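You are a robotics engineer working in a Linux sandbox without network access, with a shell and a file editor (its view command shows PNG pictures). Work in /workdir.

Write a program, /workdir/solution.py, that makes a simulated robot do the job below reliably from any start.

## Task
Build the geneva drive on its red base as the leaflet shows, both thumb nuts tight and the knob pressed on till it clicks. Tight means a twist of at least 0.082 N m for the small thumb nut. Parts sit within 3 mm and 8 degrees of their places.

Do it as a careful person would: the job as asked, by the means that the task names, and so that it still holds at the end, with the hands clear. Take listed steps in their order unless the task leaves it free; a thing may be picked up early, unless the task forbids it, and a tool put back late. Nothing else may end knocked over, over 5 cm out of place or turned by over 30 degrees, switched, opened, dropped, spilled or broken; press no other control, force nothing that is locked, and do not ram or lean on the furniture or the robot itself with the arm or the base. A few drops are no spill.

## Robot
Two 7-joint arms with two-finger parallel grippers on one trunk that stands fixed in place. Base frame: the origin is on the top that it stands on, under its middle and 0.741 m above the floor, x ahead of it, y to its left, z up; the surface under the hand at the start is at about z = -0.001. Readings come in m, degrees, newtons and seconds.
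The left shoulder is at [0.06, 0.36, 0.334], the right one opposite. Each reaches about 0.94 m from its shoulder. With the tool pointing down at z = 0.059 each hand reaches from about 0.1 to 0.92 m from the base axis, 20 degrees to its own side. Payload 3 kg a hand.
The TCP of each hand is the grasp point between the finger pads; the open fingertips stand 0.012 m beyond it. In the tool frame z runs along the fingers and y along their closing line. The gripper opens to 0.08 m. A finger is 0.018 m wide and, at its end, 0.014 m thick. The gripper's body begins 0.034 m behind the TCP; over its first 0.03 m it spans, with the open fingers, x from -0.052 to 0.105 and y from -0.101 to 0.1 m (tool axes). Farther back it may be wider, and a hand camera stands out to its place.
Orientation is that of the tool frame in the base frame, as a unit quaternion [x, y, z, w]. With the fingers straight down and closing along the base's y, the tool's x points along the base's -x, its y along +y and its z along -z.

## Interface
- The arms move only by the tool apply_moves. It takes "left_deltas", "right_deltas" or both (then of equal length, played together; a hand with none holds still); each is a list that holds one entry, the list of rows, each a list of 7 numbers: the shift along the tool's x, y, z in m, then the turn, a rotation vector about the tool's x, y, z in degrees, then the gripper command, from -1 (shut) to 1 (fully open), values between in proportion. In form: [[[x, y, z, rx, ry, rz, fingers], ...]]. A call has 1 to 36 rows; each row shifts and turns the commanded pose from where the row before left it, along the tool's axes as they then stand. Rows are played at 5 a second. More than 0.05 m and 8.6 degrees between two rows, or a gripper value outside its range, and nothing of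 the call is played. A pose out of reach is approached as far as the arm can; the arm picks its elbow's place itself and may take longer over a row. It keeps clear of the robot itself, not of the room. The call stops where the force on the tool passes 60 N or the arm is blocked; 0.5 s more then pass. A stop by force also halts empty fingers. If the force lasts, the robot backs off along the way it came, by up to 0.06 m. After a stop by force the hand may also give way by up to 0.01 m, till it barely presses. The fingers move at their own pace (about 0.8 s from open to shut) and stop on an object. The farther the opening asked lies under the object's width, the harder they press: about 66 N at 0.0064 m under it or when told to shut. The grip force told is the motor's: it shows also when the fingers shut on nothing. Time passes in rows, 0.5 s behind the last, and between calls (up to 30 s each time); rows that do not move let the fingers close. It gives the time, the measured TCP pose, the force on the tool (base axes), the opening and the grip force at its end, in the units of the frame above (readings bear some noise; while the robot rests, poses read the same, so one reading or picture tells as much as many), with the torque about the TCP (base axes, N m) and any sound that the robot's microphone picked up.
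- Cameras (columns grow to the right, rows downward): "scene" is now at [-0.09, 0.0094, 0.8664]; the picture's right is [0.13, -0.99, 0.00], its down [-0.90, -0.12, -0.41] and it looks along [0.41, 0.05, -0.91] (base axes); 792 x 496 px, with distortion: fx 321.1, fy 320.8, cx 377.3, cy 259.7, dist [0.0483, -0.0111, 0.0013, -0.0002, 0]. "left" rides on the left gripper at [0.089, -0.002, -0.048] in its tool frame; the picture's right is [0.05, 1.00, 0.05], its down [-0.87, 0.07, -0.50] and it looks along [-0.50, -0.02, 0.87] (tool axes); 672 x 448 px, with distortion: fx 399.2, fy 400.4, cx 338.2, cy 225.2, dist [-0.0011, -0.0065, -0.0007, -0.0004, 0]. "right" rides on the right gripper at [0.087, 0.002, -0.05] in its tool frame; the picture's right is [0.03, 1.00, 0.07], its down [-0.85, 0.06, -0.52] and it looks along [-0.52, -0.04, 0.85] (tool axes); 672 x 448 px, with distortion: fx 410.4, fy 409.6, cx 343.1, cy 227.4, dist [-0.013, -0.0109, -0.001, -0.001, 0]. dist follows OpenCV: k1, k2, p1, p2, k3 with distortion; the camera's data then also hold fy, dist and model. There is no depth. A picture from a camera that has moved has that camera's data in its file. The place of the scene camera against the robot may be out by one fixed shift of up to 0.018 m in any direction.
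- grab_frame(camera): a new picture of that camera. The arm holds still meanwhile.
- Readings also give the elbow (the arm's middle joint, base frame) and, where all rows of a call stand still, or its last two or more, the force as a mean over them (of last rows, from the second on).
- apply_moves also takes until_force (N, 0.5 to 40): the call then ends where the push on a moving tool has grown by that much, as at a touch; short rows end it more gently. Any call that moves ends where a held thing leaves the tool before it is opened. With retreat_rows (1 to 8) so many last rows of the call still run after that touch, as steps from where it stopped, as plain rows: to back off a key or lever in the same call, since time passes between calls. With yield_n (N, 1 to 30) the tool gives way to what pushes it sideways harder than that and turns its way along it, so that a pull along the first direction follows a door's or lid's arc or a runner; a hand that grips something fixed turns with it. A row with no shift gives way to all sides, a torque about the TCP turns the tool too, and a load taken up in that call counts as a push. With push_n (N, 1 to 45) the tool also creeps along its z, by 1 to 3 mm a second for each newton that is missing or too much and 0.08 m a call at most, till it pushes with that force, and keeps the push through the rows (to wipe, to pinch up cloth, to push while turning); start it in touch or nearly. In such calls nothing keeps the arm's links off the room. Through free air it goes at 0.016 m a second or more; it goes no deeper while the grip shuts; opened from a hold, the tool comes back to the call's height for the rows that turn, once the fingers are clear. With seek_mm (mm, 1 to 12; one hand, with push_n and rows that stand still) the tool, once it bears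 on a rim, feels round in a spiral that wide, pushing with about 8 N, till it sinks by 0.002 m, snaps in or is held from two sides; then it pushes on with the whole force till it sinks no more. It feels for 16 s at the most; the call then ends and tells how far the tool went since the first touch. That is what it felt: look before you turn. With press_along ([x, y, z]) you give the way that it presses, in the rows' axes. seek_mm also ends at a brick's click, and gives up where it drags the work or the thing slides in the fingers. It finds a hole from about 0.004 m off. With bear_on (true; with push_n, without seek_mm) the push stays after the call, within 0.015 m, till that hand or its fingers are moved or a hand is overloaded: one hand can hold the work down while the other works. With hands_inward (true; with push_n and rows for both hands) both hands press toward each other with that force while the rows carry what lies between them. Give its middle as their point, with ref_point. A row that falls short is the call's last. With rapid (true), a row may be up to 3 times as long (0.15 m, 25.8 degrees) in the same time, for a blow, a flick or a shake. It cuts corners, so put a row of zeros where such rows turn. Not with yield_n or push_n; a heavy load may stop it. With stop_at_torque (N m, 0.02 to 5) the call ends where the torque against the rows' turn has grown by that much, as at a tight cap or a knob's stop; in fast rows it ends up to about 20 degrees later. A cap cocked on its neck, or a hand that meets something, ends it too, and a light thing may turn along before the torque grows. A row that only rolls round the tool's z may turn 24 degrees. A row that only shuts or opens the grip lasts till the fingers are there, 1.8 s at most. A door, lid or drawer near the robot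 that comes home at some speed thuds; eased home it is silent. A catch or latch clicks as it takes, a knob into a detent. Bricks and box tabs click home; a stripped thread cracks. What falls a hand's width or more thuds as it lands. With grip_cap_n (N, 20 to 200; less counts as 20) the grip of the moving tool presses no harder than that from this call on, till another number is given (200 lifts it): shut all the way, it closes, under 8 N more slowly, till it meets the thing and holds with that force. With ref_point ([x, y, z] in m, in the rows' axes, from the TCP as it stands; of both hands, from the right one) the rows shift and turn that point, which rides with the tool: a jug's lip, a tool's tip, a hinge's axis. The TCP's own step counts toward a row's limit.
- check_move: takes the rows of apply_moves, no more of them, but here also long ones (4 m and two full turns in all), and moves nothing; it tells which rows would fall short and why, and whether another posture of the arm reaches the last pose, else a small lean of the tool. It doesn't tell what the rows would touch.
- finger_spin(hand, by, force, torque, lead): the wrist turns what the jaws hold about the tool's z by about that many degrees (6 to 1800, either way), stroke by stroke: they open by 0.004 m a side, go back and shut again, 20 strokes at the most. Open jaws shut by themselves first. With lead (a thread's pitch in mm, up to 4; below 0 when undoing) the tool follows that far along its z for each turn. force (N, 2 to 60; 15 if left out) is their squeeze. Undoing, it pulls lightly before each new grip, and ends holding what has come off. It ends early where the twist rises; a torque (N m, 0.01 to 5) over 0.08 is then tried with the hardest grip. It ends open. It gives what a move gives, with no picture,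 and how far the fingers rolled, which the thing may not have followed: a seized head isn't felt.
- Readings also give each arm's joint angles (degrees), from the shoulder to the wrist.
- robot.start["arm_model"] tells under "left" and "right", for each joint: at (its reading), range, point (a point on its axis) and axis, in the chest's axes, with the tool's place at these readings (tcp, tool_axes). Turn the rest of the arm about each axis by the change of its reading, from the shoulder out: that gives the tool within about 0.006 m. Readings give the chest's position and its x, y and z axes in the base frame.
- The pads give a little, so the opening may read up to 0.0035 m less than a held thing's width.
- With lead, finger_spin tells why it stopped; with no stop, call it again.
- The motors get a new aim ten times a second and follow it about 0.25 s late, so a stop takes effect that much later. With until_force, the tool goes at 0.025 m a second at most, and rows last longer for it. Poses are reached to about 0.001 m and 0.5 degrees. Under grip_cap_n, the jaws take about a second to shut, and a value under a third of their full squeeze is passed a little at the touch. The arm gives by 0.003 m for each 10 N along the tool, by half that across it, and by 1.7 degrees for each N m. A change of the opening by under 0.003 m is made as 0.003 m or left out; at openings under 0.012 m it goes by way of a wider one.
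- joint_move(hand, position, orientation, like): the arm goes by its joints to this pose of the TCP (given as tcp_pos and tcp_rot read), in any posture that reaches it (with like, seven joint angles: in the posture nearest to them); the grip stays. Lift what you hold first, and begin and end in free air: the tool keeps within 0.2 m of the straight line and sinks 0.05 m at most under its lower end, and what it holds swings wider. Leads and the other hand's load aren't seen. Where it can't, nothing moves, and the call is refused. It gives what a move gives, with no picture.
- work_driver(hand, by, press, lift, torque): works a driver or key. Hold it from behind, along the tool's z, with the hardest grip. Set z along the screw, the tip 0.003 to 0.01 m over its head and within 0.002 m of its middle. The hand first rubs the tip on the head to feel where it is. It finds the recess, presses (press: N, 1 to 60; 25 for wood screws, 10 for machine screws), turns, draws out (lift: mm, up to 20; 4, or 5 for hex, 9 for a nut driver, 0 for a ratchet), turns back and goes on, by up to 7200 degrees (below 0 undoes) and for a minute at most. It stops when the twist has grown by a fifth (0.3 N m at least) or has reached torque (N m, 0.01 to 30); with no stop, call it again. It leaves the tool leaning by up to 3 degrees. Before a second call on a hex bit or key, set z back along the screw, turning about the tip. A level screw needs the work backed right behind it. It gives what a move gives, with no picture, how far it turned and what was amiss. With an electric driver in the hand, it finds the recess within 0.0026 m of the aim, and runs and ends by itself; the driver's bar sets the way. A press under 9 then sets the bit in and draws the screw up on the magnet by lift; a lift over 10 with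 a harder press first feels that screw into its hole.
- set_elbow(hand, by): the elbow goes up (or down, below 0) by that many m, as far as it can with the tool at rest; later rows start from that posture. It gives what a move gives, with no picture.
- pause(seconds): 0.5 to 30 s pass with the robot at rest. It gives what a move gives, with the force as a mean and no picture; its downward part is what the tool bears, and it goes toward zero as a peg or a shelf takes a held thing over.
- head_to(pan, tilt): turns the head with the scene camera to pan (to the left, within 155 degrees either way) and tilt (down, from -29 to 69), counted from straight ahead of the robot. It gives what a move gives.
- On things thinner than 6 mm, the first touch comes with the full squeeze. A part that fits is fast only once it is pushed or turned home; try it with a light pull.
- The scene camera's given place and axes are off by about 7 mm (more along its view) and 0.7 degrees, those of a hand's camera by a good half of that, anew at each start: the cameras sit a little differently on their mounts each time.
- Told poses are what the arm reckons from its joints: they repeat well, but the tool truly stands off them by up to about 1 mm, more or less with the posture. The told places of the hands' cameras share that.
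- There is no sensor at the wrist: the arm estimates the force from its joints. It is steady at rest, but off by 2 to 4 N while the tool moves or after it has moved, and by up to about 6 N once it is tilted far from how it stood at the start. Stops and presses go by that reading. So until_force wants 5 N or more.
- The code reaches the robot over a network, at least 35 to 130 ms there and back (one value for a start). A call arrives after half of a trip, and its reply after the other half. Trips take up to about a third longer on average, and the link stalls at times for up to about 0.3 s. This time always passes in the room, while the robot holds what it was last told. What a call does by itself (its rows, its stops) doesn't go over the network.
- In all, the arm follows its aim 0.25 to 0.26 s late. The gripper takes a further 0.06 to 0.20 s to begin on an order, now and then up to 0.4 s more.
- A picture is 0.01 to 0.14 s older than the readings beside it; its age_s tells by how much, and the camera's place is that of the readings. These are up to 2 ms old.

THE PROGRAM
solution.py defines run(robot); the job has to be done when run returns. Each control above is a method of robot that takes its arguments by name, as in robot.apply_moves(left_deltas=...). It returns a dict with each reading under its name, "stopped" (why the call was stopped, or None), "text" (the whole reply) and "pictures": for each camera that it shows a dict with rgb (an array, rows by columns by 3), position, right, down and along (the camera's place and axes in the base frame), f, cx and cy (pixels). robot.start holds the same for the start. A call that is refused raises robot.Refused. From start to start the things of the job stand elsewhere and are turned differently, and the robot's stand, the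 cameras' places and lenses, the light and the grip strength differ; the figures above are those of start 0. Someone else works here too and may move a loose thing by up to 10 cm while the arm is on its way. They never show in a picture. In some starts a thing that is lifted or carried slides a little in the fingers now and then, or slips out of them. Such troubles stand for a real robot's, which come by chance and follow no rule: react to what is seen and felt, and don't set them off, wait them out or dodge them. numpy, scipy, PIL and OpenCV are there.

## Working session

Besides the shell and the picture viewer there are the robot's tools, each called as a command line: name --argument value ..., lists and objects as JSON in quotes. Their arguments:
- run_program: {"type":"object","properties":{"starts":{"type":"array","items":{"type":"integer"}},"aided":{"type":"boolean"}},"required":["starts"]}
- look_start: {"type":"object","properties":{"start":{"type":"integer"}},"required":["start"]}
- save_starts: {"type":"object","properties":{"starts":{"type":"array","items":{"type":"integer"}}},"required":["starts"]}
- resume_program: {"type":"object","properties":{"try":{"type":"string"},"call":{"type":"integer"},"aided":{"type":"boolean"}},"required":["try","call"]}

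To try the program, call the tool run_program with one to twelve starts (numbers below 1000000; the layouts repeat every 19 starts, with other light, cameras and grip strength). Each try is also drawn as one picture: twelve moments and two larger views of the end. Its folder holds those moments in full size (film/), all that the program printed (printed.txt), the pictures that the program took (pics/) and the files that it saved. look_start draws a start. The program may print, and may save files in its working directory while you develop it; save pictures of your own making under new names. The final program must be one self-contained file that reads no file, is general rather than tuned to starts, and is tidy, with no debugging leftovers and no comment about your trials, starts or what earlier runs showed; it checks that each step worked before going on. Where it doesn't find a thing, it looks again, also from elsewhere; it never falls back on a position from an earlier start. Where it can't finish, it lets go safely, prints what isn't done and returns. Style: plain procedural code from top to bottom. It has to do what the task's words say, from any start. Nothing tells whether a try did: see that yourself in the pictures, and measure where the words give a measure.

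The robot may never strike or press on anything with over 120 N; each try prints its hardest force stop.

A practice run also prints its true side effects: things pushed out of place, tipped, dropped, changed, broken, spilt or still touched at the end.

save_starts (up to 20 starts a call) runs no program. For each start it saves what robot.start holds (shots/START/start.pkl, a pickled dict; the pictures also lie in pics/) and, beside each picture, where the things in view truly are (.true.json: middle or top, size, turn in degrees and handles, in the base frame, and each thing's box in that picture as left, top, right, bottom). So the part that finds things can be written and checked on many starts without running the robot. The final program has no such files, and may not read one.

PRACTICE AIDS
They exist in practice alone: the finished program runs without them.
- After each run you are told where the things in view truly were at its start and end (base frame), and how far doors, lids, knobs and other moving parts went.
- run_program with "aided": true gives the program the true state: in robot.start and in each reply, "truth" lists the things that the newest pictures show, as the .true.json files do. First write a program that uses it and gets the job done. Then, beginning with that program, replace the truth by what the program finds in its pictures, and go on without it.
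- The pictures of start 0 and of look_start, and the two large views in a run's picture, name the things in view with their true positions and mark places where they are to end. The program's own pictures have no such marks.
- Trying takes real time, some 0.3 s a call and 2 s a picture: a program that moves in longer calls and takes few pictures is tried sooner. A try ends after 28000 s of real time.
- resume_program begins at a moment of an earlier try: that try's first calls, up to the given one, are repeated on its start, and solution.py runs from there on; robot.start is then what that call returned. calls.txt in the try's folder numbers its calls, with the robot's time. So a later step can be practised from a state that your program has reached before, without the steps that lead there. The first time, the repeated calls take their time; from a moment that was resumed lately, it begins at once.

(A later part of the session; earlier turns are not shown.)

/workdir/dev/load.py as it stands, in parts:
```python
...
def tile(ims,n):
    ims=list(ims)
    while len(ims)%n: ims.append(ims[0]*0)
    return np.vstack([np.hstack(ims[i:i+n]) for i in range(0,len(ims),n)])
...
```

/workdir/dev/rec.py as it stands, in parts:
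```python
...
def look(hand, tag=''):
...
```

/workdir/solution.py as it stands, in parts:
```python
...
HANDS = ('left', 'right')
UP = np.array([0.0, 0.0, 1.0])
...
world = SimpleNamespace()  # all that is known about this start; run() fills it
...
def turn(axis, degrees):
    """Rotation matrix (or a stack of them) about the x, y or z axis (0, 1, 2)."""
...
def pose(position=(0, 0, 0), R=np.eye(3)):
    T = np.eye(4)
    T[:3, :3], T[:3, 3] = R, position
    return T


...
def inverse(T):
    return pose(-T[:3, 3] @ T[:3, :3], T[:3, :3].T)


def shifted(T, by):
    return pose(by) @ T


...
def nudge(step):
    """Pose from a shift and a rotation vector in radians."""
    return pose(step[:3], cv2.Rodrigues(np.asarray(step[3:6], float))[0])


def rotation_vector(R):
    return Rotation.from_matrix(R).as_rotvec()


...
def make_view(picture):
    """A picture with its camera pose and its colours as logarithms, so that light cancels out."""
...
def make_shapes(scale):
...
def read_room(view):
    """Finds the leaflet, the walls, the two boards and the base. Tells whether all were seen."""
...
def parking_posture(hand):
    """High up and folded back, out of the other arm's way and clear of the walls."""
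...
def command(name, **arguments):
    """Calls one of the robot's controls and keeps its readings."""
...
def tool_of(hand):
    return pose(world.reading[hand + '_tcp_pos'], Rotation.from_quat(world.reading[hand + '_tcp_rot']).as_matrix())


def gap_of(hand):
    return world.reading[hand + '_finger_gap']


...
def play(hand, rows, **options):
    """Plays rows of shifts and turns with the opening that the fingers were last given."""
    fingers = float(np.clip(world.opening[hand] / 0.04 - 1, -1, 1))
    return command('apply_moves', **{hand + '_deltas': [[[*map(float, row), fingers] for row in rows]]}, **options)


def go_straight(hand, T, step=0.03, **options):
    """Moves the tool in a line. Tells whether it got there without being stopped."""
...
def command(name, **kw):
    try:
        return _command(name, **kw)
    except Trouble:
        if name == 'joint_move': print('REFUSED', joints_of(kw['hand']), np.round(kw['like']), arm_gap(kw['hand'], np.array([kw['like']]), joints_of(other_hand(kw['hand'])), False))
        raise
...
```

```bash
cd /workdir && cat src/50_arm.py src/60_calib.py src/70_grip.py
```

```text
# ---------------------------------------------------------------- the arms: postures and free room

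# Each link as (offset, length, twist), from the shoulder to the wrist.
LINKS = [(0, 0, -90), (0, 0.316, 90), (0.0825, 0, 90), (-0.0825, 0.384, -90), (0, 0, 90), (0.088, 0, 90)]
WRIST_TO_TCP = 0.207
SHOULDER = {'left': np.array([0.06, 0.36, 0.334]), 'right': np.array([0.06, -0.36, 0.334])}
JOINT_SIGN = {'left': np.array([-1, 1, -1, -1, -1, -1, -1]), 'right': np.array([1, 1, 1, -1, 1, -1, 1])}
JOINT_ZERO = np.array([0, 0, 0, 0, 0, 180, 180])
JOINT_RANGE = np.array([[-164, 164], [-99, 99], [-164, 164], [6, 174], [-164, 164], [-33, 179], [-209, 119]])
# Balls that cover an arm, as (link, x, y, z, radius); link 7 is the tool.
BALLS = np.array([
    (1, 0, 0, 0.06, 0.062), (1, 0, 0, -0.06, 0.062), (2, 0, 0, -0.2, 0.06), (2, 0, 0, -0.1, 0.06),
    (3, 0, 0, 0.05, 0.062), (3, 0, 0, -0.05, 0.062), (4, 0, 0, -0.29, 0.06), (4, 0, 0, -0.2, 0.06),
    (4, 0, 0.05, -0.1, 0.055), (4, 0, -0.05, -0.1, 0.055), (4, 0, 0.07, 0, 0.055), (4, 0, -0.07, 0, 0.055),
    (6, 0, 0, -0.04, 0.05), (6, 0, 0, 0.02, 0.05), (6, 0, 0, 0.08, 0.052),
    (7, 0, 0.075, -0.06, 0.036), (7, 0, -0.075, -0.06, 0.036), (7, -0.005, 0, -0.07, 0.047),
    (7, 0.085, 0, -0.06, 0.034), (7, 0, 0.035, -0.012, 0.024), (7, 0, -0.035, -0.012, 0.024)])
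UPPER_ARM, FROM_ELBOW, FROM_WRIST, GRIPPER = slice(0, 4), slice(4, None), slice(10, None), slice(15, None)
CLUTTER_HEIGHT, MODEL_HEIGHT = 0.062, 0.105


def link_frames(hand, joints):
    """Position and axes of every link and, last, of the tool, for one posture or many."""
    q = np.asarray(joints, float) * JOINT_SIGN[hand] + JOINT_ZERO
    R = turn(2, q[..., 0])
    p = np.broadcast_to(SHOULDER[hand], R.shape[:-1])
    frames = [(p, R)]
    for i, (offset, reach, twist) in enumerate(LINKS, 1):
        p = p + offset * R[..., 0]
        R = R @ turn(0, twist) @ turn(2, q[..., i])
        p = p + reach * R[..., 2]
        frames.append((p, R))
    return frames + [(p + WRIST_TO_TCP * R[..., 2], R)]


def postures(hand, T):
    """All postures that reach a tool pose, in steps of the last joint."""
    q7 = np.arange(*JOINT_RANGE[6], 2.0) * JOINT_SIGN[hand][6] + JOINT_ZERO[6]
    (_, upper, _), (elbow, _, _), (_, fore, _), _, (wrist_offset, _, _) = LINKS[1:]
    R6 = T[:3, :3] @ turn(2, -q7) @ turn(0, -90)
    wrist = T[:3, 3] - WRIST_TO_TCP * T[:3, 2] - wrist_offset * R6[:, :, 0]
    s6 = np.einsum('nij,ni->nj', R6, SHOULDER[hand] - wrist)  # the shoulder as link 6 sees it
    a, b = np.hypot(upper, elbow), np.hypot(fore, elbow)
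    found = []
    with np.errstate(invalid='ignore'):
        bend = np.arccos((a * a + b * b - (s6 ** 2).sum(1)) / (2 * a * b))
        q4 = np.degrees(bend - np.arctan2(elbow, upper) - np.arctan2(elbow, fore)) - 180
        R34 = turn(0, 90) @ turn(2, q4)
        s4 = np.einsum('nij,i->nj', R34, [-elbow, 0, -upper]) - [-elbow, fore, 0]
        for side in (1, -1):
            q6 = np.degrees(np.arctan2(s6[:, 0], s6[:, 1]) + side * np.arccos(s4[:, 1] / length(s6[:, :2])))
            R56 = turn(0, 90) @ turn(2, q6)
            s5 = np.einsum('nij,nj->ni', R56, s6)
            q5 = np.degrees(np.arctan2(0, s4[:, 0]) - np.arctan2(s5[:, 1], s5[:, 0]))
            R3 = R6 @ np.swapaxes(R34 @ turn(0, -90) @ turn(2, q5) @ R56, 1, 2)
            for flip in (1, -1):
                q1 = np.degrees(np.arctan2(flip * R3[:, 1, 2], flip * R3[:, 0, 2]))
                q2 = flip * np.degrees(np.arccos(np.clip(R3[:, 2, 2], -1, 1)))
                q3 = np.degrees(np.arctan2(flip * R3[:, 2, 1], -flip * R3[:, 2, 0]))
                found.append(np.stack([q1, q2, q3, q4, q5, q6, q7], 1))
        middle = JOINT_RANGE.mean(1)
        q = wrapped((np.concatenate(found) - JOINT_ZERO) * JOINT_SIGN[hand] - middle) + middle
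        return q[((q > JOINT_RANGE[:, 0] + 2) & (q < JOINT_RANGE[:, 1] - 2)).all(1) & (q[:, 3] > 36)]


def ball_places(hand, joints):
    frames = link_frames(hand, joints)
    return np.stack([frames[int(ball[0])][0] + frames[int(ball[0])][1] @ ball[1:4] for ball in BALLS], -2)


def room_gap(points):
    """Distance of points from the walls, the leaflet and the trunk."""
    x, y, z = np.moveaxis(carried(inverse(world.leaflet), points), -1, 0)
    before = (z * LEAFLET_LEAN - x * LEAFLET_HEIGHT) / np.hypot(LEAFLET_LEAN, LEAFLET_HEIGHT)
    beside = np.abs(y) - LEAFLET_HALF_WIDTH
    off = np.maximum(before, z - LEAFLET_HEIGHT)
    gap = np.where((off > 0) & (beside > 0), np.hypot(off, beside), np.maximum(off, beside))
    for normal, distance in world.walls:
        gap = np.minimum(gap, distance - points @ normal)
    return np.minimum(gap, length(points[..., :2]) - 0.06)


def pedestal_gap(points):
    """Distance of points from the columns under the two shoulders."""
    radius = np.interp(points[..., 2], [0.1, 0.2], [0.085, 0.07])
    return np.minimum(*[length(points[..., :2] - SHOULDER[hand][:2]) for hand in HANDS]) - radius


def arm_gap(hand, joints, other_joints, travelling):
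    """Least distance of an arm from all else. A travelling hand also keeps above the parts."""
    balls, radii = ball_places(hand, joints), BALLS[:, 4]
    others = ball_places(other_hand(hand), other_joints)
    outer, outer_radii = balls[:, FROM_WRIST], radii[FROM_WRIST]
    low = balls[..., 2] - radii - world.table
    if travelling:
        low[:, -2:] -= world.overhang[hand]
    else:
        low[:, GRIPPER] = 1
    aside = length(balls[..., :2] - world.base[:2, 3]) - radii - 0.09
    return np.min([
        (room_gap(balls[:, FROM_ELBOW]) - radii[FROM_ELBOW]).min(1),
        (pedestal_gap(outer) - outer_radii).min(1),
        (length(outer[:, :, None] - balls[:, None, UPPER_ARM]) - outer_radii[:, None] - radii[UPPER_ARM]).min((1, 2)),
        (length(balls[:, FROM_ELBOW, None] - others) - radii[FROM_ELBOW, None] - radii).min((1, 2)),
        np.minimum(low - CLUTTER_HEIGHT, np.maximum(low - MODEL_HEIGHT, aside)).min(1) + 0.012], 0)


def best_posture(hand, T, near=None, travelling=False, pull=0.01):
    """The easiest free posture for a tool pose and what it costs, or (None, inf)."""
    q = postures(hand, T)
    spare = np.minimum(q - JOINT_RANGE[:, 0], JOINT_RANGE[:, 1] - q)
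    cost = (np.clip([25, 20, 25, 10, 25, 25, 30] - spare, 0, None) ** 2).sum(1) / 150
    cost += np.clip(65 - q[:, 3], 0, None) ** 2 / 300 + np.abs(q[:, 2]) / 80 + (q[:, 4] / 90) ** 2
    if near is not None:
        cost += pull * length(q - near)
    order = np.argsort(cost)[:90]
    for some in (order[:6], order[6::2]):
        if len(some):
            gap = arm_gap(hand, q[some], world.parked[other_hand(hand)], travelling)
            total = np.where(gap > 0.01, cost[some] + np.clip(0.025 - gap, 0, None) * 60, np.inf)
            if np.isfinite(total.min()):
                return q[some][total.argmin()], total.min()
    return None, np.inf


def parking_posture(hand):
    """High up and folded back, out of the other arm's way and clear of the walls."""
    q = np.array([[swing, lean, 0, bend, 0, 180 - lean - bend, swing - 45]
                  for swing in range(-30, 31, 10) for lean in (-25, -40, -55) for bend in (120, 135, 150)], float)
    balls = ball_places(hand, q)
    gap = (room_gap(balls[:, FROM_ELBOW]) - BALLS[FROM_ELBOW, 4]).min(1)
    tcp = balls[:, -2:].mean(1)
    return q[np.argmax(20 * np.minimum(gap, 0.05) + np.abs(tcp[:, 1]) + 2 * np.minimum(tcp[:, 2], 0.52))]


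def way_to(hand, goal):
    """Postures through which the arm gets to the goal without touching anything."""
    start, other = joints_of(hand), joints_of(other_hand(hand))
    needed = min(0.01, arm_gap(hand, np.array([start, goal]), other, True).min() - 0.002)

    def free(a, b):
        steps = np.linspace(a, b, int(np.abs(b - a).max() / 3) + 3)
        return arm_gap(hand, steps, other, True).min() >= needed

    if free(start, goal):
        return [goal]
    random = np.random.default_rng(0)
    for spread in (10, 20, 35, 50):
        for _ in range(60):
            swerve = random.normal(0, spread, 7) * [1, 1, 1, 1, 1, 1, 0.5]
            stops = [np.clip(start + share * (goal - start) + swerve, JOINT_RANGE[:, 0] + 5, JOINT_RANGE[:, 1] - 5)
                     for share in (0.15, 0.85)]
            if free(start, stops[0]) and free(stops[1], goal) and free(*stops):
                return stops + [goal]
    raise Trouble(f'the {hand} arm finds no free way')


# ---------------------------------------------------------------- the arms: moving and looking

def other_hand(hand):
    return 'right' if hand == 'left' else 'left'


def command(name, **arguments):
    """Calls one of the robot's controls and keeps its readings."""
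    try:
        world.reading = getattr(world.robot, name)(**arguments)
    except world.robot.Refused as refusal:
        raise Trouble(f'{name} was refused: {refusal}') from None
    return world.reading


def joints_of(hand):
    return np.array(world.reading[hand + '_joint angles'])


def tool_of(hand):
    return pose(world.reading[hand + '_tcp_pos'], Rotation.from_quat(world.reading[hand + '_tcp_rot']).as_matrix())


def gap_of(hand):
    return world.reading[hand + '_finger_gap']


def pointing_down(yaw, tilt=0.0):
    """Tool axes with the camera behind the hand as seen along yaw; a positive tilt raises the camera."""
    return turn(2, yaw) @ turn(1, 180 + tilt)


def play(hand, rows, **options):
    """Plays rows of shifts and turns with the opening that the fingers were last given."""
    fingers = float(np.clip(world.opening[hand] / 0.04 - 1, -1, 1))
    return command('apply_moves', **{hand + '_deltas': [[[*map(float, row), fingers] for row in rows]]}, **options)


def go_straight(hand, T, step=0.03, **options):
    """Moves the tool in a line. Tells whether it got there without being stopped."""
    start = world.aim[hand]
    shift, twist = T[:3, 3] - start[:3, 3], rotation_vector(start[:3, :3].T @ T[:3, :3])
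    count = min(36, int(max(length(shift) / step, np.degrees(length(twist)) / 7)) + 1)
    rows = [[*(shift / count) @ (start @ nudge(np.r_[0, 0, 0, twist * i / count]))[:3, :3], *np.degrees(twist) / count]
            for i in range(count)]
    if not play(hand, rows, **options)['stopped']:
        world.aim[hand] = T
        return True
    share = np.clip((tool_of(hand)[:3, 3] - start[:3, 3]) @ shift / max(shift @ shift, 1e-9), 0, 1)
    world.aim[hand] = shifted(start @ nudge(np.r_[0, 0, 0, twist * share]), shift * share)
    return False


def set_fingers(hand, opening, **options):
    world.opening[hand] = opening
    play(hand, np.zeros((2, 6)), **options)


def travel(hand, goal):
    """Takes the arm to a posture by its joints, in legs short enough to stay on the checked way."""
    for stop in way_to(hand, goal):
        start = joints_of(hand)
        legs = int((np.abs(stop - start) / [70, 50, 70, 50, 50, 50, 400]).max()) + 1
        for q in np.linspace(start, stop, legs + 1)[1:]:
            p, R = link_frames(hand, q)[-1]
            reply = command('joint_move', hand=hand, position=p.tolist(), like=q.tolist(),
                            orientation=Rotation.from_matrix(R).as_quat().tolist())
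            world.aim[hand] = tool_of(hand) if reply['stopped'] else pose(p, R)
            if reply['stopped']:
                raise Trouble(f"the {hand} arm was stopped: {reply['stopped']}")


def park(hand):
    if length(tool_of(hand)[:3, 3] - link_frames(hand, world.parked[hand])[-1][0]) > 0.02:
        travel(hand, world.parked[hand])


def go_to(hand, T, near=None):
    """Parks the other arm and brings this tool to a pose in free air."""
    goal, _ = best_posture(hand, T, joints_of(hand) if near is None else near, pull=0.01 if near is None else 0.1)
    if goal is None:
        raise Trouble(f'the {hand} arm does not reach there')
    park(other_hand(hand))
    travel(hand, goal)


def look(hand):
    """A new view from a hand's camera, with the camera's place corrected."""
    view = make_view(world.robot.grab_frame(camera=hand)['pictures'][hand])
    view.hand, view.gap = hand, gap_of(hand)
    view.tool = view.told @ inverse(world.mount[hand])
    view.pose = view.told @ world.mount_error[hand]
    return view


def viewing_pose(hand, target, distance, R):
    """Tool pose with these axes at which the target is in the middle of the picture."""
    camera = world.mount[hand] @ world.mount_error[hand]
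    return pose(target - R @ (camera[:3, 3] + distance * camera[:3, 2]), R)
# ---------------------------------------------------------------- measuring the base and the hands' cameras

def view_from(hand, target, distance, yaws, tilts):
    """Looks at a target with the first tilt that has a free posture at one of the yaws. None if there is none."""
    for tilt in tilts:
        choices = []
        for yaw in yaws:
            T = viewing_pose(hand, target, distance, pointing_down(yaw, tilt))
            choices.append(best_posture(hand, T, joints_of(hand), travelling=True))
        for goal, _ in sorted(choices, key=lambda choice: choice[1])[:2]:
            if goal is not None:
                try:
                    park(other_hand(hand))
                    travel(hand, goal)
                    return look(hand)
                except Trouble as trouble:
                    print(trouble)
    return None


def base_in(view):
    """Rough pose and scale of the base from its red outline, or None."""
    grid = level_grid(*[np.arange(c - 0.2, c + 0.2, 0.002) for c in world.base[:2, 3]], world.table + 0.014)
    pixels = project(view, grid)
    redness = sample(hue_of(view.tone)[..., 0], pixels)
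    shown = in_picture(view, pixels) & (room_gap(grid) > 0)
    red = patches(ndimage.binary_opening(shown & (redness > np.median(redness[shown]) + 0.2), iterations=3), 3500)
    if not red:
        return None
    T = rectangle_pose(grid[red[0]])
    return T, np.clip(np.ptp(carried(inverse(T), grid[red[0]]), axis=0).sum() / 0.318, 0.88, 1.12)


def agreement(shape, T, views):
    """The share of a shape's edges that the views confirm."""
    confirmed, expected = sum(support(shape, T, view) for view in views)
    return confirmed / max(expected, 1.0)


def measure_base(hand, size_known):
    """Finds the base, the size of all parts and this camera's true place together, from several sides."""
    outward = heading(world.base[:3, 3] - SHOULDER[hand])
    first = view_from(hand, world.base[:3, 3], 0.3, outward + np.array([-80, 80]), (25, 10, 0))
    rough = base_in(first) if first else None
    if rough is None:
        return False
    scale = world.scale if size_known else rough[1]
    shape = make_shapes(scale)['base']
    level = (0.01, 0.01, 0.01, 1e-5, 1e-5, 0.1)
    start = max((refine(shape, rough[0] @ spin(yaw), [first], level, (12, 8, 5, 3, 2)) for yaw in (0, 180)),
                key=lambda T: agreement(shape, T, [first]))
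    side = np.sign(wrapped(heading(-first.tool[:3, 0]) - outward))
    views = [first] + [
        view_from(hand, carried(start, [0, 0, 0.02]), distance, outward + side * (yaw + np.array([0, 15])), (tilt, 10))
        for yaw, tilt, distance in ((70, -10, 0.19), (0, 35, 0.19), (-10, 0, 0.19), (-95, 0, 0.19))]
    views = [view for view in views if view]

    def place(numbers, view):
        view.pose = view.told @ nudge(numbers[5:])
        return shifted(start, numbers[:3]) @ spin(np.degrees(numbers[3])) @ np.diag([1 + numbers[4]] * 3 + [1])

    spreads = [0.01] * 3 + [0.1, 0.0002 if size_known else 0.03] + [0.004] * 3 + [0.008] * 3
    numbers = adjust(shape, views, place, spreads, (24, 24, 16, 12, 8, 6, 4, 3, 2, 2))
    if len(views) < 4 or min(agreement(shape, place(numbers, view), [view]) for view in views) < 0.35:
        return False
    world.mount_error[hand] = nudge(numbers[5:])
    world.scale = scale * (1 + numbers[4])
    world.shapes = make_shapes(world.scale)
    world.base = shifted(start, numbers[:3]) @ spin(np.degrees(numbers[3]))
    world.table = world.base[2, 3]
    return True
# ---------------------------------------------------------------- choosing a grip

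FINGERTIP = 0.012


def hand_boxes(opening):
    """The gripper as boxes (least corner, greatest corner) in the tool frame."""
    half = opening / 2
    return np.array([
        [(-0.009, half, -0.01), (0.009, half + 0.014, FINGERTIP)],
        [(-0.0105, half + 0.003, -0.034), (0.0105, half + 0.027, -0.01)],
        [(-0.024, -0.103, -0.1), (0.024, 0.103, -0.034)],
        [(-0.052, -0.025, -0.1), (0.0, 0.025, -0.045)],
        [(0.0, -0.015, -0.1), (0.08, 0.015, -0.058)]])


def hand_gap(hand, T, opening, points):
    """Least distance of the gripper at T from the table and from these points."""
    boxes, lens = hand_boxes(opening), (world.mount[hand] @ world.mount_error[hand])[:3, 3] + [0.003, 0, -0.008]
    upward = np.r_[T[2, 0], -abs(T[2, 1]), T[2, 2]]
    gap = T[2, 3] - world.table + min((boxes * upward).min(1).sum(1).min(), lens @ T[2, :3] - 0.02)
    if len(points):
        local = carried(inverse(T), points)
        gap = min(gap, length(local - lens).min() - 0.02)
        local[:, 1] = np.abs(local[:, 1])
        gap = min(gap, np.maximum(boxes[:, None, 0] - local, local - boxes[:, None, 1]).max(2).min())
    return gap
```

```bash
cd /workdir && cat dev/rec.py dev/ex5.py dev/load.py
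```

```text
# ---- development only
import pickle, time, traceback
np.set_printoptions(precision=4, suppress=True, linewidth=200)
LOG = []
_look = look
def look(hand, tag=''):
    g = world.robot.grab_frame(camera=hand)
    view = make_view(g['pictures'][hand])
    view.hand, view.gap = hand, gap_of(hand)
    view.tool = view.told @ inverse(world.mount[hand])
    view.pose = view.told @ world.mount_error[hand]
    view.truth = g.get('truth')
    LOG.append(dict(tag=tag, hand=hand, pic=g['pictures'][hand], truth=g.get('truth'), gap=view.gap, tool=view.tool, pose=view.pose, joints=joints_of(hand)))
    return view

def begin(robot):
    world.robot, world.reading = robot, robot.start
    world.table = -0.005
    world.aim = {h: tool_of(h) for h in HANDS}
    world.opening = {h: 0.08 for h in HANDS}
    world.overhang = {h: 0.0 for h in HANDS}
    world.mount = {h: inverse(tool_of(h)) @ make_view(robot.start['pictures'][h]).told for h in HANDS}
    world.mount_error = {h: np.eye(4) for h in HANDS}
    read_room(make_view(robot.start['pictures']['scene']))
    world.parked = {h: parking_posture(h) for h in HANDS}
    for h in HANDS: park(h)
    g = robot.grab_frame(camera='scene')
    LOG.append(dict(tag='scene', hand='scene', pic=g['pictures']['scene'], truth=g.get('truth')))
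    read_room(make_view(g['pictures']['scene']))
    T = {}
    for t in (robot.start.get('truth') or []) + (g.get('truth') or []):
        if t not in T.setdefault(t['name'], []): T[t['name']].append(t)
    return T

def run(robot):
    try:
        main(robot)
    except Exception:
        traceback.print_exc(file=__import__('sys').stdout)
    pickle.dump(LOG, open('log.pkl', 'wb'))

TRUE = {'crank': 'blue crank', 'nut': 'small thumb nut', 'knob': 'crank knob', 'base': 'model base'}
_command = command
def command(name, **kw):
    try:
        return _command(name, **kw)
    except Trouble:
        if name == 'joint_move': print('REFUSED', joints_of(kw['hand']), np.round(kw['like']), arm_gap(kw['hand'], np.array([kw['like']]), joints_of(other_hand(kw['hand'])), False))
        raise
def extra():
    return [l for l in world.reading['text'].split('\n') if not l.startswith(('left_', 'right_', 'chest', 'head', 'time', 'left joints', 'right joints'))]
def status(h, tag, want=None):
    t = tool_of(h)
    e = '' if want is None else f'err {(t[:3, 3] - want[:3, 3]) * 1000} rot {np.degrees(rotation_vector(t[:3, :3] @ want[:3, :3].T))}'
    print(' ', tag, e, 'F', world.reading[h + '_contact_force'], 'M', world.reading[h + '_ft_torque'], 'gap', gap_of(h), world.reading[h + '_grasp_force'], *extra())

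def main(robot):
    np.set_printoptions(precision=2)
    TT = begin(robot)
    rough = world.base
    for i, h in enumerate(('right', 'left')):
        print(measure_base(h, i > 0), world.scale, world.base[:3, 3] * 1000, heading(world.base[:, 0]), world.mount_error[h][:3, 3] * 1000, rotation_vector(world.mount_error[h][:3, :3]) * 1000, world.reading['time'])
    world.leaflet = shifted(world.leaflet, world.base[:3, 3] - rough[:3, 3])
    k = world.scale * MM
    built = []
    jobs = [('short collar', 0, 'left', (-34, 0, 14), None, 24, 4, 77.7), ('tall collar', 0, 'left', (34, 0, 14), None, 22, 12, 66.7),
            ('drive arm', 0, 'left', (-34, 0, 26), 90, 26, 1.5, 77.7), ('drive pin', 0, 'left', (-34, 48, 28.8), None, 10, 12, 36),
            ('lock cam', 0, 'left', (-34, 0, 36), 90, 26, 11.5, 77.7), ('star wheel', 0, 'right', (34, 0, 37), 0, 24, 10.5, 66.7),
            ('crank', 0, 'right', (-34, 0, 58), 90, 24, 1.5, 77.7), ('nut', 0, 'right', (-34, 0, 68), None, 26, 6, 77.7),
            ('nut', 1, 'right', (34, 0, 57), None, 26, 6, 66.7), ('knob', 0, 'right', (-34, -42, 68), None, 19, 8, 78)]
    for kind, idx, h, seat, yaw, width, tip, entry in jobs:
        print('==', kind, world.reading['time'])
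        shape = world.shapes[kind]
        t = TT[TRUE.get(kind, kind)][idx]
        for attempt in range(3):
            c = np.array(t['centre']); az = heading(c - SHOULDER[h])
            views = [view_from(h, c, 0.16, az + np.arange(-90, 91, 30), (35, 25)), view_from(h, c, 0.15, az + np.arange(-90, 91, 30), (0, 10, 20))]
            t = min((u for u in views[-1].truth if u['name'] == t['name']), key=lambda u: length(u['centre'] - c))
            if length(t['centre'] - c) < 0.002: break
        Rs = [turn(2, t['yaw'])] if kind != 'knob' else [turn(2, a) @ turn(0, 90) for a in range(0, 360, 15)]
        T = max((refine(shape, pose(c, R) @ pose(-shape.middle), views) for R in Rs), key=lambda T: agreement(shape, T, views))
        print('  fit', agreement(shape, T, views), (carried(T, shape.middle) - c) * 1000, angle_between(T[:3, 2], UP))
        if kind != 'knob': T = pose(T[:3, 3] + shape.middle[2] * (T[:3, 2] - UP), turn(2, heading(T[:, 0])))
        obstacles = np.concatenate([carried(P, world.shapes[n].skin) for n, P in built + [('base', world.base)]])
        best = None
        for gy in (range(0, 360, 30) if yaw is None or kind == 'star wheel' else (0, 180)):
            G = pose([0, 0, tip * k + FINGERTIP], pointing_down(gy))
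            if kind == 'knob':
                G = pose([0, 0, 0.021], pointing_down(heading(T[2, :3]), -45)); G[:3, 3] += T[2, :3] * 0.0075
            q, cost = best_posture(h, T @ G, joints_of(h))
            for py in (range(0, 360, 30) if yaw is None else (0, 90, 180, 270) if kind == 'star wheel' else (yaw,)):
                S = pose(np.array(seat) * k, turn(2, py))
                q2, c2 = best_posture(h, world.base @ S @ G, q, pull=0.003)
                up = max(0, entry * k + 0.003 - (S @ G)[2, 3] - 0.034)
                if np.isfinite(cost + c2) and (best is None or cost + c2 < best[0]) and hand_gap(h, shifted(world.base @ S @ G, up * UP), width * k + 0.006, obstacles) > 0.0008:
                    best = cost + c2, G, S, q, q2, up
        _, G, S, q, q2, up = best
        set_fingers(h, width * k + 0.012)
        go_to(h, shifted(T @ G, 0.07 * UP), q)
        go_straight(h, shifted(T @ G, 0.015 * UP))
        go_straight(h, T @ G, step=0.004, until_force=10); status(h, 'at grasp', T @ G)
        set_fingers(h, 0.0); status(h, 'shut', T @ G)
        H = inverse(tool_of(h)) @ T
        H[1, 3] -= carried(H, [0, 0, G[2, 3] - 0.006])[1]
        go_straight(h, shifted(T @ G, 0.09 * UP))
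        above = (max(entry, 70) - seat[2]) * k
        go_to(h, shifted(world.base @ S @ G, (above + 0.03) * UP), q2)
        go_straight(h, shifted(world.base @ S @ G, ((entry - seat[2]) * k + 0.012) * UP))
        v = look(h, 'held|' + kind)
        P = refine(shape, v.tool @ H, [v], (0.0005,) * 3 + (0.01, 0.01, 0.1))
        D = inverse(v.tool @ H) @ P
        print('  in hand', agreement(shape, P, [v]), D[:3, 3] * 1000, np.degrees(rotation_vector(D[:3, :3])))
        v.others = [(shape, P)] + [(world.shapes[n], Q) for n, Q in built]
        B = refine(world.shapes['base'], world.base, [v], (0.001, 0.001, 0.0002, 1e-5, 1e-5, 0.01))
        print('  base', agreement(world.shapes['base'], B, [v]), (B[:3, 3] - world.base[:3, 3]) * 1000, heading(B[:, 0]) - heading(world.base[:, 0]))
        H = inverse(v.tool) @ P
        goal = B @ S
        if kind in ('drive pin', 'knob'):
            n = 'drive arm' if kind == 'drive pin' else 'crank'
            A = refine(world.shapes[n], dict(built)[n], [v], (0.001, 0.001, 0.0002, 1e-5, 1e-5, 0.03))
            goal[:3, 3] = carried(A, np.array([48, 0, 2.8] if kind == 'drive pin' else [-42, 0, 10]) * k)
            print('  host', agreement(world.shapes[n], A, [v]), (goal[:3, 3] - (B @ S)[:3, 3]) * 1000)
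        want = goal @ inverse(H)
        w = shifted(want, ((entry - seat[2]) * k + 0.003) * UP)
        go_straight(h, w, step=0.002); status(h, 'over', w)
        ok = go_straight(h, shifted(want, (up if up else -0.002) * UP), step=0.002, until_force=8); status(h, 'down', want)
        if kind == 'nut':
            for i in range(3):
                command('finger_spin', hand=h, by=1800, force=15, torque=0.15, lead=1.25); status(h, f'spin {world.reading["time"]}', want)
                if tool_of(h)[2, 3] - want[2, 3] < 0.0012: break
            world.aim[h] = tool_of(h)
        elif kind in ('drive pin', 'knob'):
            for f in (10, 25, 40):
                play(h, np.zeros((10, 6)), push_n=f, press_along=(-tool_of(h)[2, :3]).tolist()); status(h, f'push {f}', want)
            world.aim[h] = tool_of(h)
        elif tool_of(h)[2, 3] - want[2, 3] > up + 0.002:
            play(h, np.zeros((10, 6)), push_n=10, seek_mm=3); status(h, 'seek', want)
            world.aim[h] = tool_of(h)
        set_fingers(h, width * k + 0.007); status(h, 'open', want)
        go_straight(h, shifted(world.aim[h], 0.03 * UP), step=0.01)
        go_straight(h, shifted(world.aim[h], (0.15 - world.aim[h][2, 3]) * UP))
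        v = look(h, 'placed|' + kind)
        world.base = refine(world.shapes['base'], world.base, [v], (0.003, 0.003, 0.00002, 1e-5, 1e-5, 0.03), (10, 6, 4, 2, 2))
        P = refine(shape, world.base @ S, [v], (0.0005, 0.0005, 0.001, 0.001, 0.001, 0.1))
        built.append((kind, P))
        D = inverse(world.base @ S) @ P
        print('  placed', agreement(shape, P, [v]), D[:3, 3] * 1000, np.degrees(rotation_vector(D[:3, :3])))
        print('  true', [(u['name'], u['centre'], u['yaw'], u['tilt']) for u in v.truth if u['name'] in ('model base', t['name'], 'drive arm')], 'want', carried(world.base @ S, shape.middle) * 1000)
import glob,pickle,json,sys,time
for _f in sorted(glob.glob('/workdir/src/[0-8]*.py')):
    exec(compile(open(_f).read(),_f,'exec'))
np.set_printoptions(precision=3,suppress=True,linewidth=200)
def tile(ims,n):
    ims=list(ims)
    while len(ims)%n: ims.append(ims[0]*0)
    return np.vstack([np.hstack(ims[i:i+n]) for i in range(0,len(ims),n)])
def log_view(l):
    v=make_view(l['pic']); v.hand=l['hand']; v.tag=l['tag']; v.truth=l.get('truth')
    if l['hand']!='scene':
        if 'tool' in l: v.tool=l['tool']; v.gap=l['gap']; v.pose=l['pose']
        else:
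            r=l['r'];h=l['hand']; v.tool=pose(r[h+'_tcp_pos'],Rotation.from_quat(r[h+'_tcp_rot']).as_matrix()); v.gap=r[h+'_finger_gap']
    return v
def draw(view,items,centre=None,half=100,size=400,gain=1.3):
    c=np.array(view.rgb.shape[1::-1])/2 if centre is None else project(view,np.asarray(centre))
    k=size/(2*half); M=np.array([[k,0,size/2-k*c[0]],[0,k,size/2-k*c[1]]])
    im=cv2.warpAffine(np.clip(view.rgb[:,:,::-1]*gain,0,255).astype(np.uint8),M,(size,size),flags=cv2.INTER_CUBIC)
    for shape,T in items:
        f=matches(shape,T,view,2)
        px=project(view,carried(T,f.points))@M[:,:2].T+M[:,2]
        for p,g in zip(px,f.clear*np.exp(-(f.offsets/1.3)**2)):
            cv2.circle(im,tuple(np.int32(p*16)),14,(0,255,0) if g>0.4 else (0,0,255),-1,cv2.LINE_AA,4)
    return im
```

```bash
cd /workdir && ls runs/007_start15 runs/007_start15/film && cut -c1-150 runs/007_start15/calls.txt | sed -n 88,125p; tail -5 runs/007_start15/calls.txt | cut -c1-200; cat > /tmp/a.py <<'E'
exec(open('/workdir/dev/load.py').read())
L=pickle.load(open('/workdir/runs/007_start15/log.pkl','rb'))
print([(i,l['tag']) for i,l in enumerate(L) if l['tag']])
ims=[l['pic']['rgb'][:,:,::-1] for l in L if l['tag'] in ('held|drive pin','placed|drive pin','placed|star wheel','placed|nut')]
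cv2.imwrite('/workdir/dev/a.png',tile(ims,2))
for l in L:
    if l['tag'].startswith('placed'):
        print(l['tag'],[(u['name'],u['centre'],u['size'],u['tilt']) for u in l['truth'] if u['name'] in('drive pin','drive arm')])
E
python3 /tmp/a.py
```

```text
runs/007_start15:
calls.txt
film
film.png
log.pkl
pics
printed.txt
solution.py

runs/007_start15/film:
00_0s.png
01_12s.png
02_36s.png
03_53s.png
04_79s.png
05_96s.png
06_125s.png
07_151s.png
08_190s.png
09_226s.png
10_284s.png
11_444s.png
88 126.0 s apply_moves
89 126.1 s grab_frame
90 127.7 s apply_moves
91 133.1 s apply_moves
92 134.3 s apply_moves
93 135.6 s apply_moves
94 136.8 s apply_moves
95 136.8 s grab_frame
96 138.5 s joint_move
97 142.3 s joint_move
98 143.7 s joint_move
99 143.8 s grab_frame
100 145.6 s joint_move
101 147.4 s joint_move
102 149.2 s joint_move
103 150.9 s joint_move
104 152.6 s joint_move
105 152.7 s grab_frame
106 154.1 s apply_moves
107 156.4 s joint_move
108 157.3 s apply_moves
109 158.7 s apply_moves
110 159.8 s apply_moves
111 161.2 s apply_moves
112 162.7 s joint_move
113 164.5 s joint_move
114 166.4 s joint_move
115 167.9 s joint_move
116 168.8 s apply_moves
117 168.9 s grab_frame
118 170.6 s apply_moves
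119 172.3 s apply_moves
120 174.9 s apply_moves
121 177.5 s apply_moves
122 180.0 s apply_moves
123 182.5 s apply_moves
124 183.9 s apply_moves
125 185.1 s apply_moves
214 439.7 s joint_move
215 441.4 s joint_move
216 442.7 s joint_move
217 442.8 s grab_frame
218 444.1 s apply_moves
[(0, 'scene'), (13, 'held|short collar'), (14, 'placed|short collar'), (17, 'held|tall collar'), (18, 'placed|tall collar'), (21, 'held|drive arm'), (22, 'placed|drive arm'), (25, 'held|drive pin'), (26, 'placed|drive pin'), (29, 'held|lock cam'), (30, 'placed|lock cam'), (33, 'held|star wheel'), (34, 'placed|star wheel'), (37, 'held|crank'), (38, 'placed|crank'), (41, 'held|nut'), (42, 'placed|nut')]
placed|short collar [('drive arm', [0.424, 0.377, 0.026], [0.088, 0.026, 0.041], 0), ('drive pin', [0.312, 0.245, 0.011], [0.01, 0.01, 0.026], 0)]
placed|tall collar [('drive arm', [0.424, 0.377, 0.026], [0.088, 0.026, 0.041], 0), ('drive pin', [0.312, 0.245, 0.011], [0.01, 0.01, 0.026], 0)]
placed|drive arm [('drive arm', [0.319, 0.049, 0.04], [0.088, 0.026, 0.041], 0), ('drive pin', [0.312, 0.245, 0.011], [0.01, 0.01, 0.026], 0)]
placed|drive pin [('drive arm', [0.32, 0.05, 0.04], [0.088, 0.026, 0.041], 3), ('drive pin', [0.301, 0.081, 0.032], [0.01, 0.01, 0.026], 3)]
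placed|lock cam [('drive arm', [0.32, 0.05, 0.04], [0.088, 0.026, 0.041], 0), ('drive pin', [0.301, 0.08, 0.034], [0.01, 0.01, 0.026], 0)]
placed|star wheel [('drive arm', [0.32, 0.05, 0.04], [0.088, 0.026, 0.041], 0), ('drive pin', [0.301, 0.08, 0.034], [0.01, 0.01, 0.026], 0)]
placed|crank [('drive arm', [0.32, 0.05, 0.04], [0.088, 0.026, 0.041], 0), ('drive pin', [0.3, 0.08, 0.034], [0.01, 0.01, 0.026], 0)]
placed|nut [('drive arm', [0.32, 0.049, 0.04], [0.088, 0.026, 0.041], 0), ('drive pin', [0.301, 0.08, 0.034], [0.01, 0.01, 0.026], 0)]
```

View /workdir/dev/a.png

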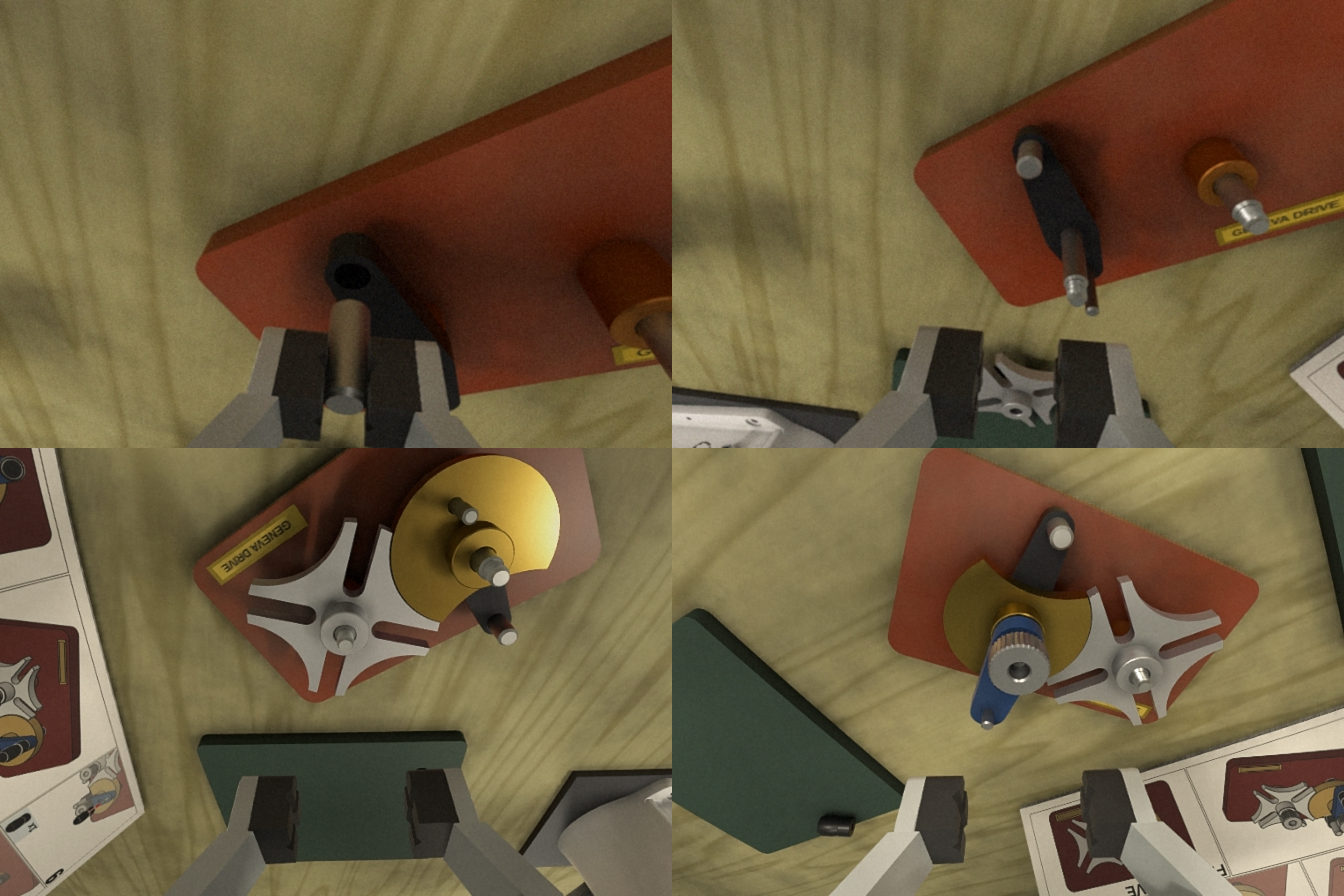

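```bash
cd /workdir && cat > dev/ex6.py <<'E'
def extra():
    return [l for l in world.reading['text'].split('\n') if not l.startswith(('left_', 'right_', 'chest', 'head', 'time', 'left joints', 'right joints'))]
def status(h, tag, want=None):
    t = tool_of(h)
    e = t[:3,3]*1000 if want is None else f'err {(t[:3, 3] - want[:3, 3]) * 1000} rot {np.degrees(rotation_vector(t[:3, :3] @ want[:3, :3].T))}'
    print(' ', tag, e, 'F', world.reading[h + '_contact_force'], 'M', world.reading[h + '_ft_torque'], 'gap', gap_of(h), world.reading[h + '_grasp_force'], *extra())
def restore(robot):
    s = pickle.load(open('/workdir/shots/15/start.pkl', 'rb'))
    world.robot, world.reading = robot, s
    world.table = -0.005
    world.mount = {h: inverse(tool_of(h)) @ make_view(s['pictures'][h]).told for h in HANDS}
    L = pickle.load(open('/workdir/runs/007_start15/log.pkl', 'rb'))
    read_room(make_view(L[0]['pic']))
    world.parked = {h: parking_posture(h) for h in HANDS}
    world.reading = robot.start
    if 'left_tcp_pos' not in robot.start: command('pause', seconds=0.5)
    world.aim = {h: tool_of(h) for h in HANDS}
    world.opening = {h: 0.04 for h in HANDS}
    world.overhang = {h: 0.0 for h in HANDS}
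    world.mount_error = {'right': nudge(np.array([-0.81,0.79,0.07,1.69,-3.44,-2.6])*1e-3), 'left': nudge(np.array([-1.25,1.58,7.3,-2.07,-5.04,1.54])*1e-3)}
    world.scale = 1.02265; world.shapes = make_shapes(world.scale)
    world.base = pose([0.35529,0.0573,-0.007], turn(2,33.55)); world.table = -0.007
    np.set_printoptions(precision=2)
    return L
def tr(h, *names):
    v = look(h, 't')
    print('    true', [(u['name'], u['centre'], u['yaw'], u['tilt']) for u in v.truth if u['name'] in names])
    return v
E
cat > dev/ex6a.py <<'E'
def main(robot):
    restore(robot)
    h = 'left'; world.opening[h] = 0
    status(h, 'start'); print(list(world.reading.keys()))
    tr(h, 'drive pin', 'drive arm')
    go_straight(h, shifted(world.aim[h], -0.012 * UP), step=0.001, until_force=6); status(h, 'down'); tr(h, 'drive pin', 'drive arm')
    play(h, np.zeros((10, 6)), push_n=8, seek_mm=2); status(h, 'seek'); print(world.reading['text']); tr(h, 'drive pin', 'drive arm')
    for f in (10, 13, 16, 20):
        play(h, np.zeros((8, 6)), push_n=f); status(h, f'push {f}'); tr(h, 'drive pin', 'drive arm')
    world.aim[h] = tool_of(h)
    for i in range(4):
        go_straight(h, shifted(world.aim[h], 0.003 * UP), step=0.001); status(h, 'up'); tr(h, 'drive pin', 'drive arm')
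E
cat src/[0-8]*.py dev/rec.py dev/ex6.py dev/ex6a.py > solution.py
```

```text
(no output)
```

resume_program --try "007_start15" --call 118 --aided true

```text
start 15: the program ran to its end; ended at 193 s after 21 calls; force stops 0; side effects: gv pin is still touched; picture: runs/008_start15/film.png
truly, at the start (base frame, m): model base middle [0.356, 0.058, 0.033], turned 34.0 degrees; short collar middle [0.3, 0.32, 0.011], turned 127.0 degrees; tall collar middle [0.468, 0.392, 0.017], turned -51.0 degrees; drive arm middle [0.424, 0.377, 0.026], turned -78.0 degrees; drive pin middle [0.312, 0.245, 0.011], turned -124.0 degrees; lock cam middle [0.492, 0.323, 0.016], turned 90.0 degrees; star wheel middle [0.319, -0.151, 0.015], turned 167.0 degrees; blue crank middle [0.419, -0.181, 0.015], turned -63.0 degrees; small thumb nut middle [0.392, -0.357, 0.014], turned -51.0 degrees; small thumb nut middle [0.2, -0.285, 0.014], turned -136.0 degrees; crank knob middle [0.411, -0.234, 0.015], turned 135.0 degrees; geneva drive leaflet middle [0.644, 0.099, 0.125], turned -100.0 degrees; cam board middle [0.389, 0.31, -0.001], turned -88.0 degrees; star board middle [0.312, -0.249, -0.001], turned -97.0 degrees
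truly, at the end (base frame, m): model base middle [0.356, 0.058, 0.033], turned 34.0 degrees; short collar middle [0.327, 0.038, 0.013], turned 7.0 degrees; tall collar middle [0.385, 0.077, 0.019], turned -115.0 degrees; drive arm middle [0.319, 0.049, 0.04], turned 124.0 degrees; drive pin middle [0.299, 0.079, 0.036], turned 153.0 degrees; lock cam middle [0.492, 0.323, 0.016], turned 90.0 degrees; star wheel middle [0.319, -0.151, 0.015], turned 167.0 degrees; blue crank middle [0.419, -0.181, 0.015], turned -63.0 degrees; small thumb nut middle [0.392, -0.357, 0.014], turned -51.0 degrees; small thumb nut middle [0.2, -0.285, 0.014], turned -136.0 degrees; crank knob middle [0.411, -0.234, 0.015], turned 135.0 degrees; cam board middle [0.389, 0.31, -0.001], turned -88.0 degrees; star board middle [0.312, -0.249, -0.001], turned -97.0 degrees; geneva drive leaflet middle [0.644, 0.099, 0.125], turned -100.0 degrees
inger_gap: 0.0095
left_grasp_force: 32.4
left_joint angles: [47.3, 13.4, 1.3, 159.8, -5.1, 6.9, -33.0]
left_elbow: [0.163, 0.2461, 0.6219]
right_tcp_pos: [0.3303, -0.5161, 0.5697]
right_tcp_rot: [-0.384, 0.923, 0.002, 0.0]
right_contact_force: [0.7, -0.9, 1.5]
right_mean force: [0.83, -0.98, 1.38]
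right_ft_torque: [0.09, 0.06, 0.11]
right_finger_gap: 0.0801
right_grasp_force: 0.0
right_joint angles: [-29.7, -39.9, -0.2, 119.9, 0.0, 100.1, -75.1]
right_elbow: [-0.0612, -0.291, 0.6289]
left joints allow a turn about the tool's z of: [220.0, -210.0]
the left tool went since the first touch: [-0.0005, 0.0004, -0.0074]
chest position: [-0.0002, -0.0, 0.3341]
chest axes: [[1.0, 0.0, 0.0], [0.0, 1.0, 0.0], [0.0, 0.0, 1.0]]
head pan, tilt: [9.7, 64.0]
stopped in row 10 (left hand): it sank and bears again, or is held from two sides; the commanded pose is now the measured one
    true [('drive arm', [0.319, 0.05, 0.04], 124.0, 3), ('drive pin', [0.299, 0.079, 0.032], 153.0, 0)]
  push 10 [298.7  79.7  43.2] F [-0.8, 1.3, 9.8] M [-0.06, 0.06, -0.05] gap 0.0095 32.7
    true [('drive arm', [0.319, 0.05, 0.04], 124.0, 4), ('drive pin', [0.299, 0.079, 0.032], 153.0, 0)]
  push 13 [298.7  79.7  43. ] F [-1.3, 2.0, 12.5] M [-0.04, 0.07, -0.05] gap 0.0095 32.8
    true [('drive arm', [0.319, 0.05, 0.04], 124.0, 4), ('drive pin', [0.299, 0.079, 0.032], 153.0, 0)]
  push 16 [298.8  79.8  42.7] F [-2.0, 2.9, 16.0] M [-0.07, 0.06, -0.04] gap 0.0095 33.3
    true [('drive arm', [0.319, 0.05, 0.04], 124.0, 5), ('drive pin', [0.299, 0.079, 0.031], 153.0, 1)]
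  push 20 [299.3  79.9  42.4] F [-2.6, 3.6, 19.1] M [-0.09, 0.04, -0.03] gap 0.0095 33.8
    true [('drive arm', [0.319, 0.05, 0.04], 124.0, 5), ('drive pin', [0.299, 0.079, 0.031], 153.0, 1)]
  up [299.5  80.   42.6] F [-1.2, 3.4, 14.5] M [-0.1, 0.18, -0.09] gap 0.0095 32.6
    true [('drive arm', [0.319, 0.05, 0.04], 124.0, 5), ('drive pin', [0.299, 0.079, 0.031], 153.0, 1)]
  up [299.   79.9  43.2] F [-0.2, 0.3, 6.4] M [0.01, 0.08, -0.09] gap 0.0095 33.1
    true [('drive arm', [0.319, 0.05, 0.04], 124.0, 4), ('drive pin', [0.299, 0.079, 0.032], 153.0, 1)]
  up [299.   80.   44.6] F [-0.1, -1.1, 1.9] M [0.06, 0.09, -0.03] gap 0.0095 33.0
    true [('drive arm', [0.319, 0.05, 0.04], 124.0, 2), ('drive pin', [0.299, 0.079, 0.033], 153.0, 1)]
  up [298.7  80.1  47.3] F [0.4, -2.3, 1.7] M [0.21, 0.14, 0.0] gap 0.0095 32.5
    true [('drive arm', [0.319, 0.049, 0.04], 124.0, 0), ('drive pin', [0.299, 0.079, 0.036], 153.0, 1)]
```

```bash
cd /workdir && head -12 runs/008_start15/printed.txt | cut -c1-700
```

```text
  start [299.6  78.7  57. ] F [-0.4, -0.3, 3.6] M [-0.07, 0.16, -0.08] gap 0.0095 32.6
['stopped', 'text', 'time', 'left_tcp_pos', 'left_tcp_rot', 'left_contact_force', 'left_ft_torque', 'left_finger_gap', 'left_grasp_force', 'left_joint angles', 'left_elbow', 'right_tcp_pos', 'right_tcp_rot', 'right_contact_force', 'right_ft_torque', 'right_finger_gap', 'right_grasp_force', 'right_joint angles', 'right_elbow', "left joints allow a turn about the tool's z of", 'chest position', 'chest axes', 'head pan, tilt', 'truth', 'pictures', 'arm_model']
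    true [('drive arm', [0.319, 0.049, 0.04], 123.0, 0), ('drive pin', [0.3, 0.078, 0.046], 153.0, 0)]
  down [299.1  79.2  51.5] F [-0.6, -1.0, 3.6] M [0.11, 0.15, -0.14] gap 0.0095 33.4 stopped in row 10 (left hand): the force on the tool changed by as much as was asked; the commanded pose now lies on the row's line, as far along as the tool got
    true [('drive arm', [0.319, 0.05, 0.04], 124.0, 3), ('drive pin', [0.299, 0.079, 0.04], 153.0, 0)]
  seek [298.7  79.8  43.8] F [0.5, -0.2, 2.9] M [-0.05, 0.06, -0.04] gap 0.0095 32.4 the left tool went since the first touch: [-0.0005, 0.0004, -0.0074] stopped in row 10 (left hand): it sank and bears again, or is held from two sides; the commanded pose is now the measured one
time: 177.7
left_tcp_pos: [0.2987, 0.0798, 0.0438]
left_tcp_rot: [0.685, 0.728, 0.003, 0.0]
left_contact_force: [0.5, -0.2, 2.9]
left_mean force: [-0.93, 1.7, 8.47]
left_ft_torque: [-0.05, 0.06, -0.04]
```

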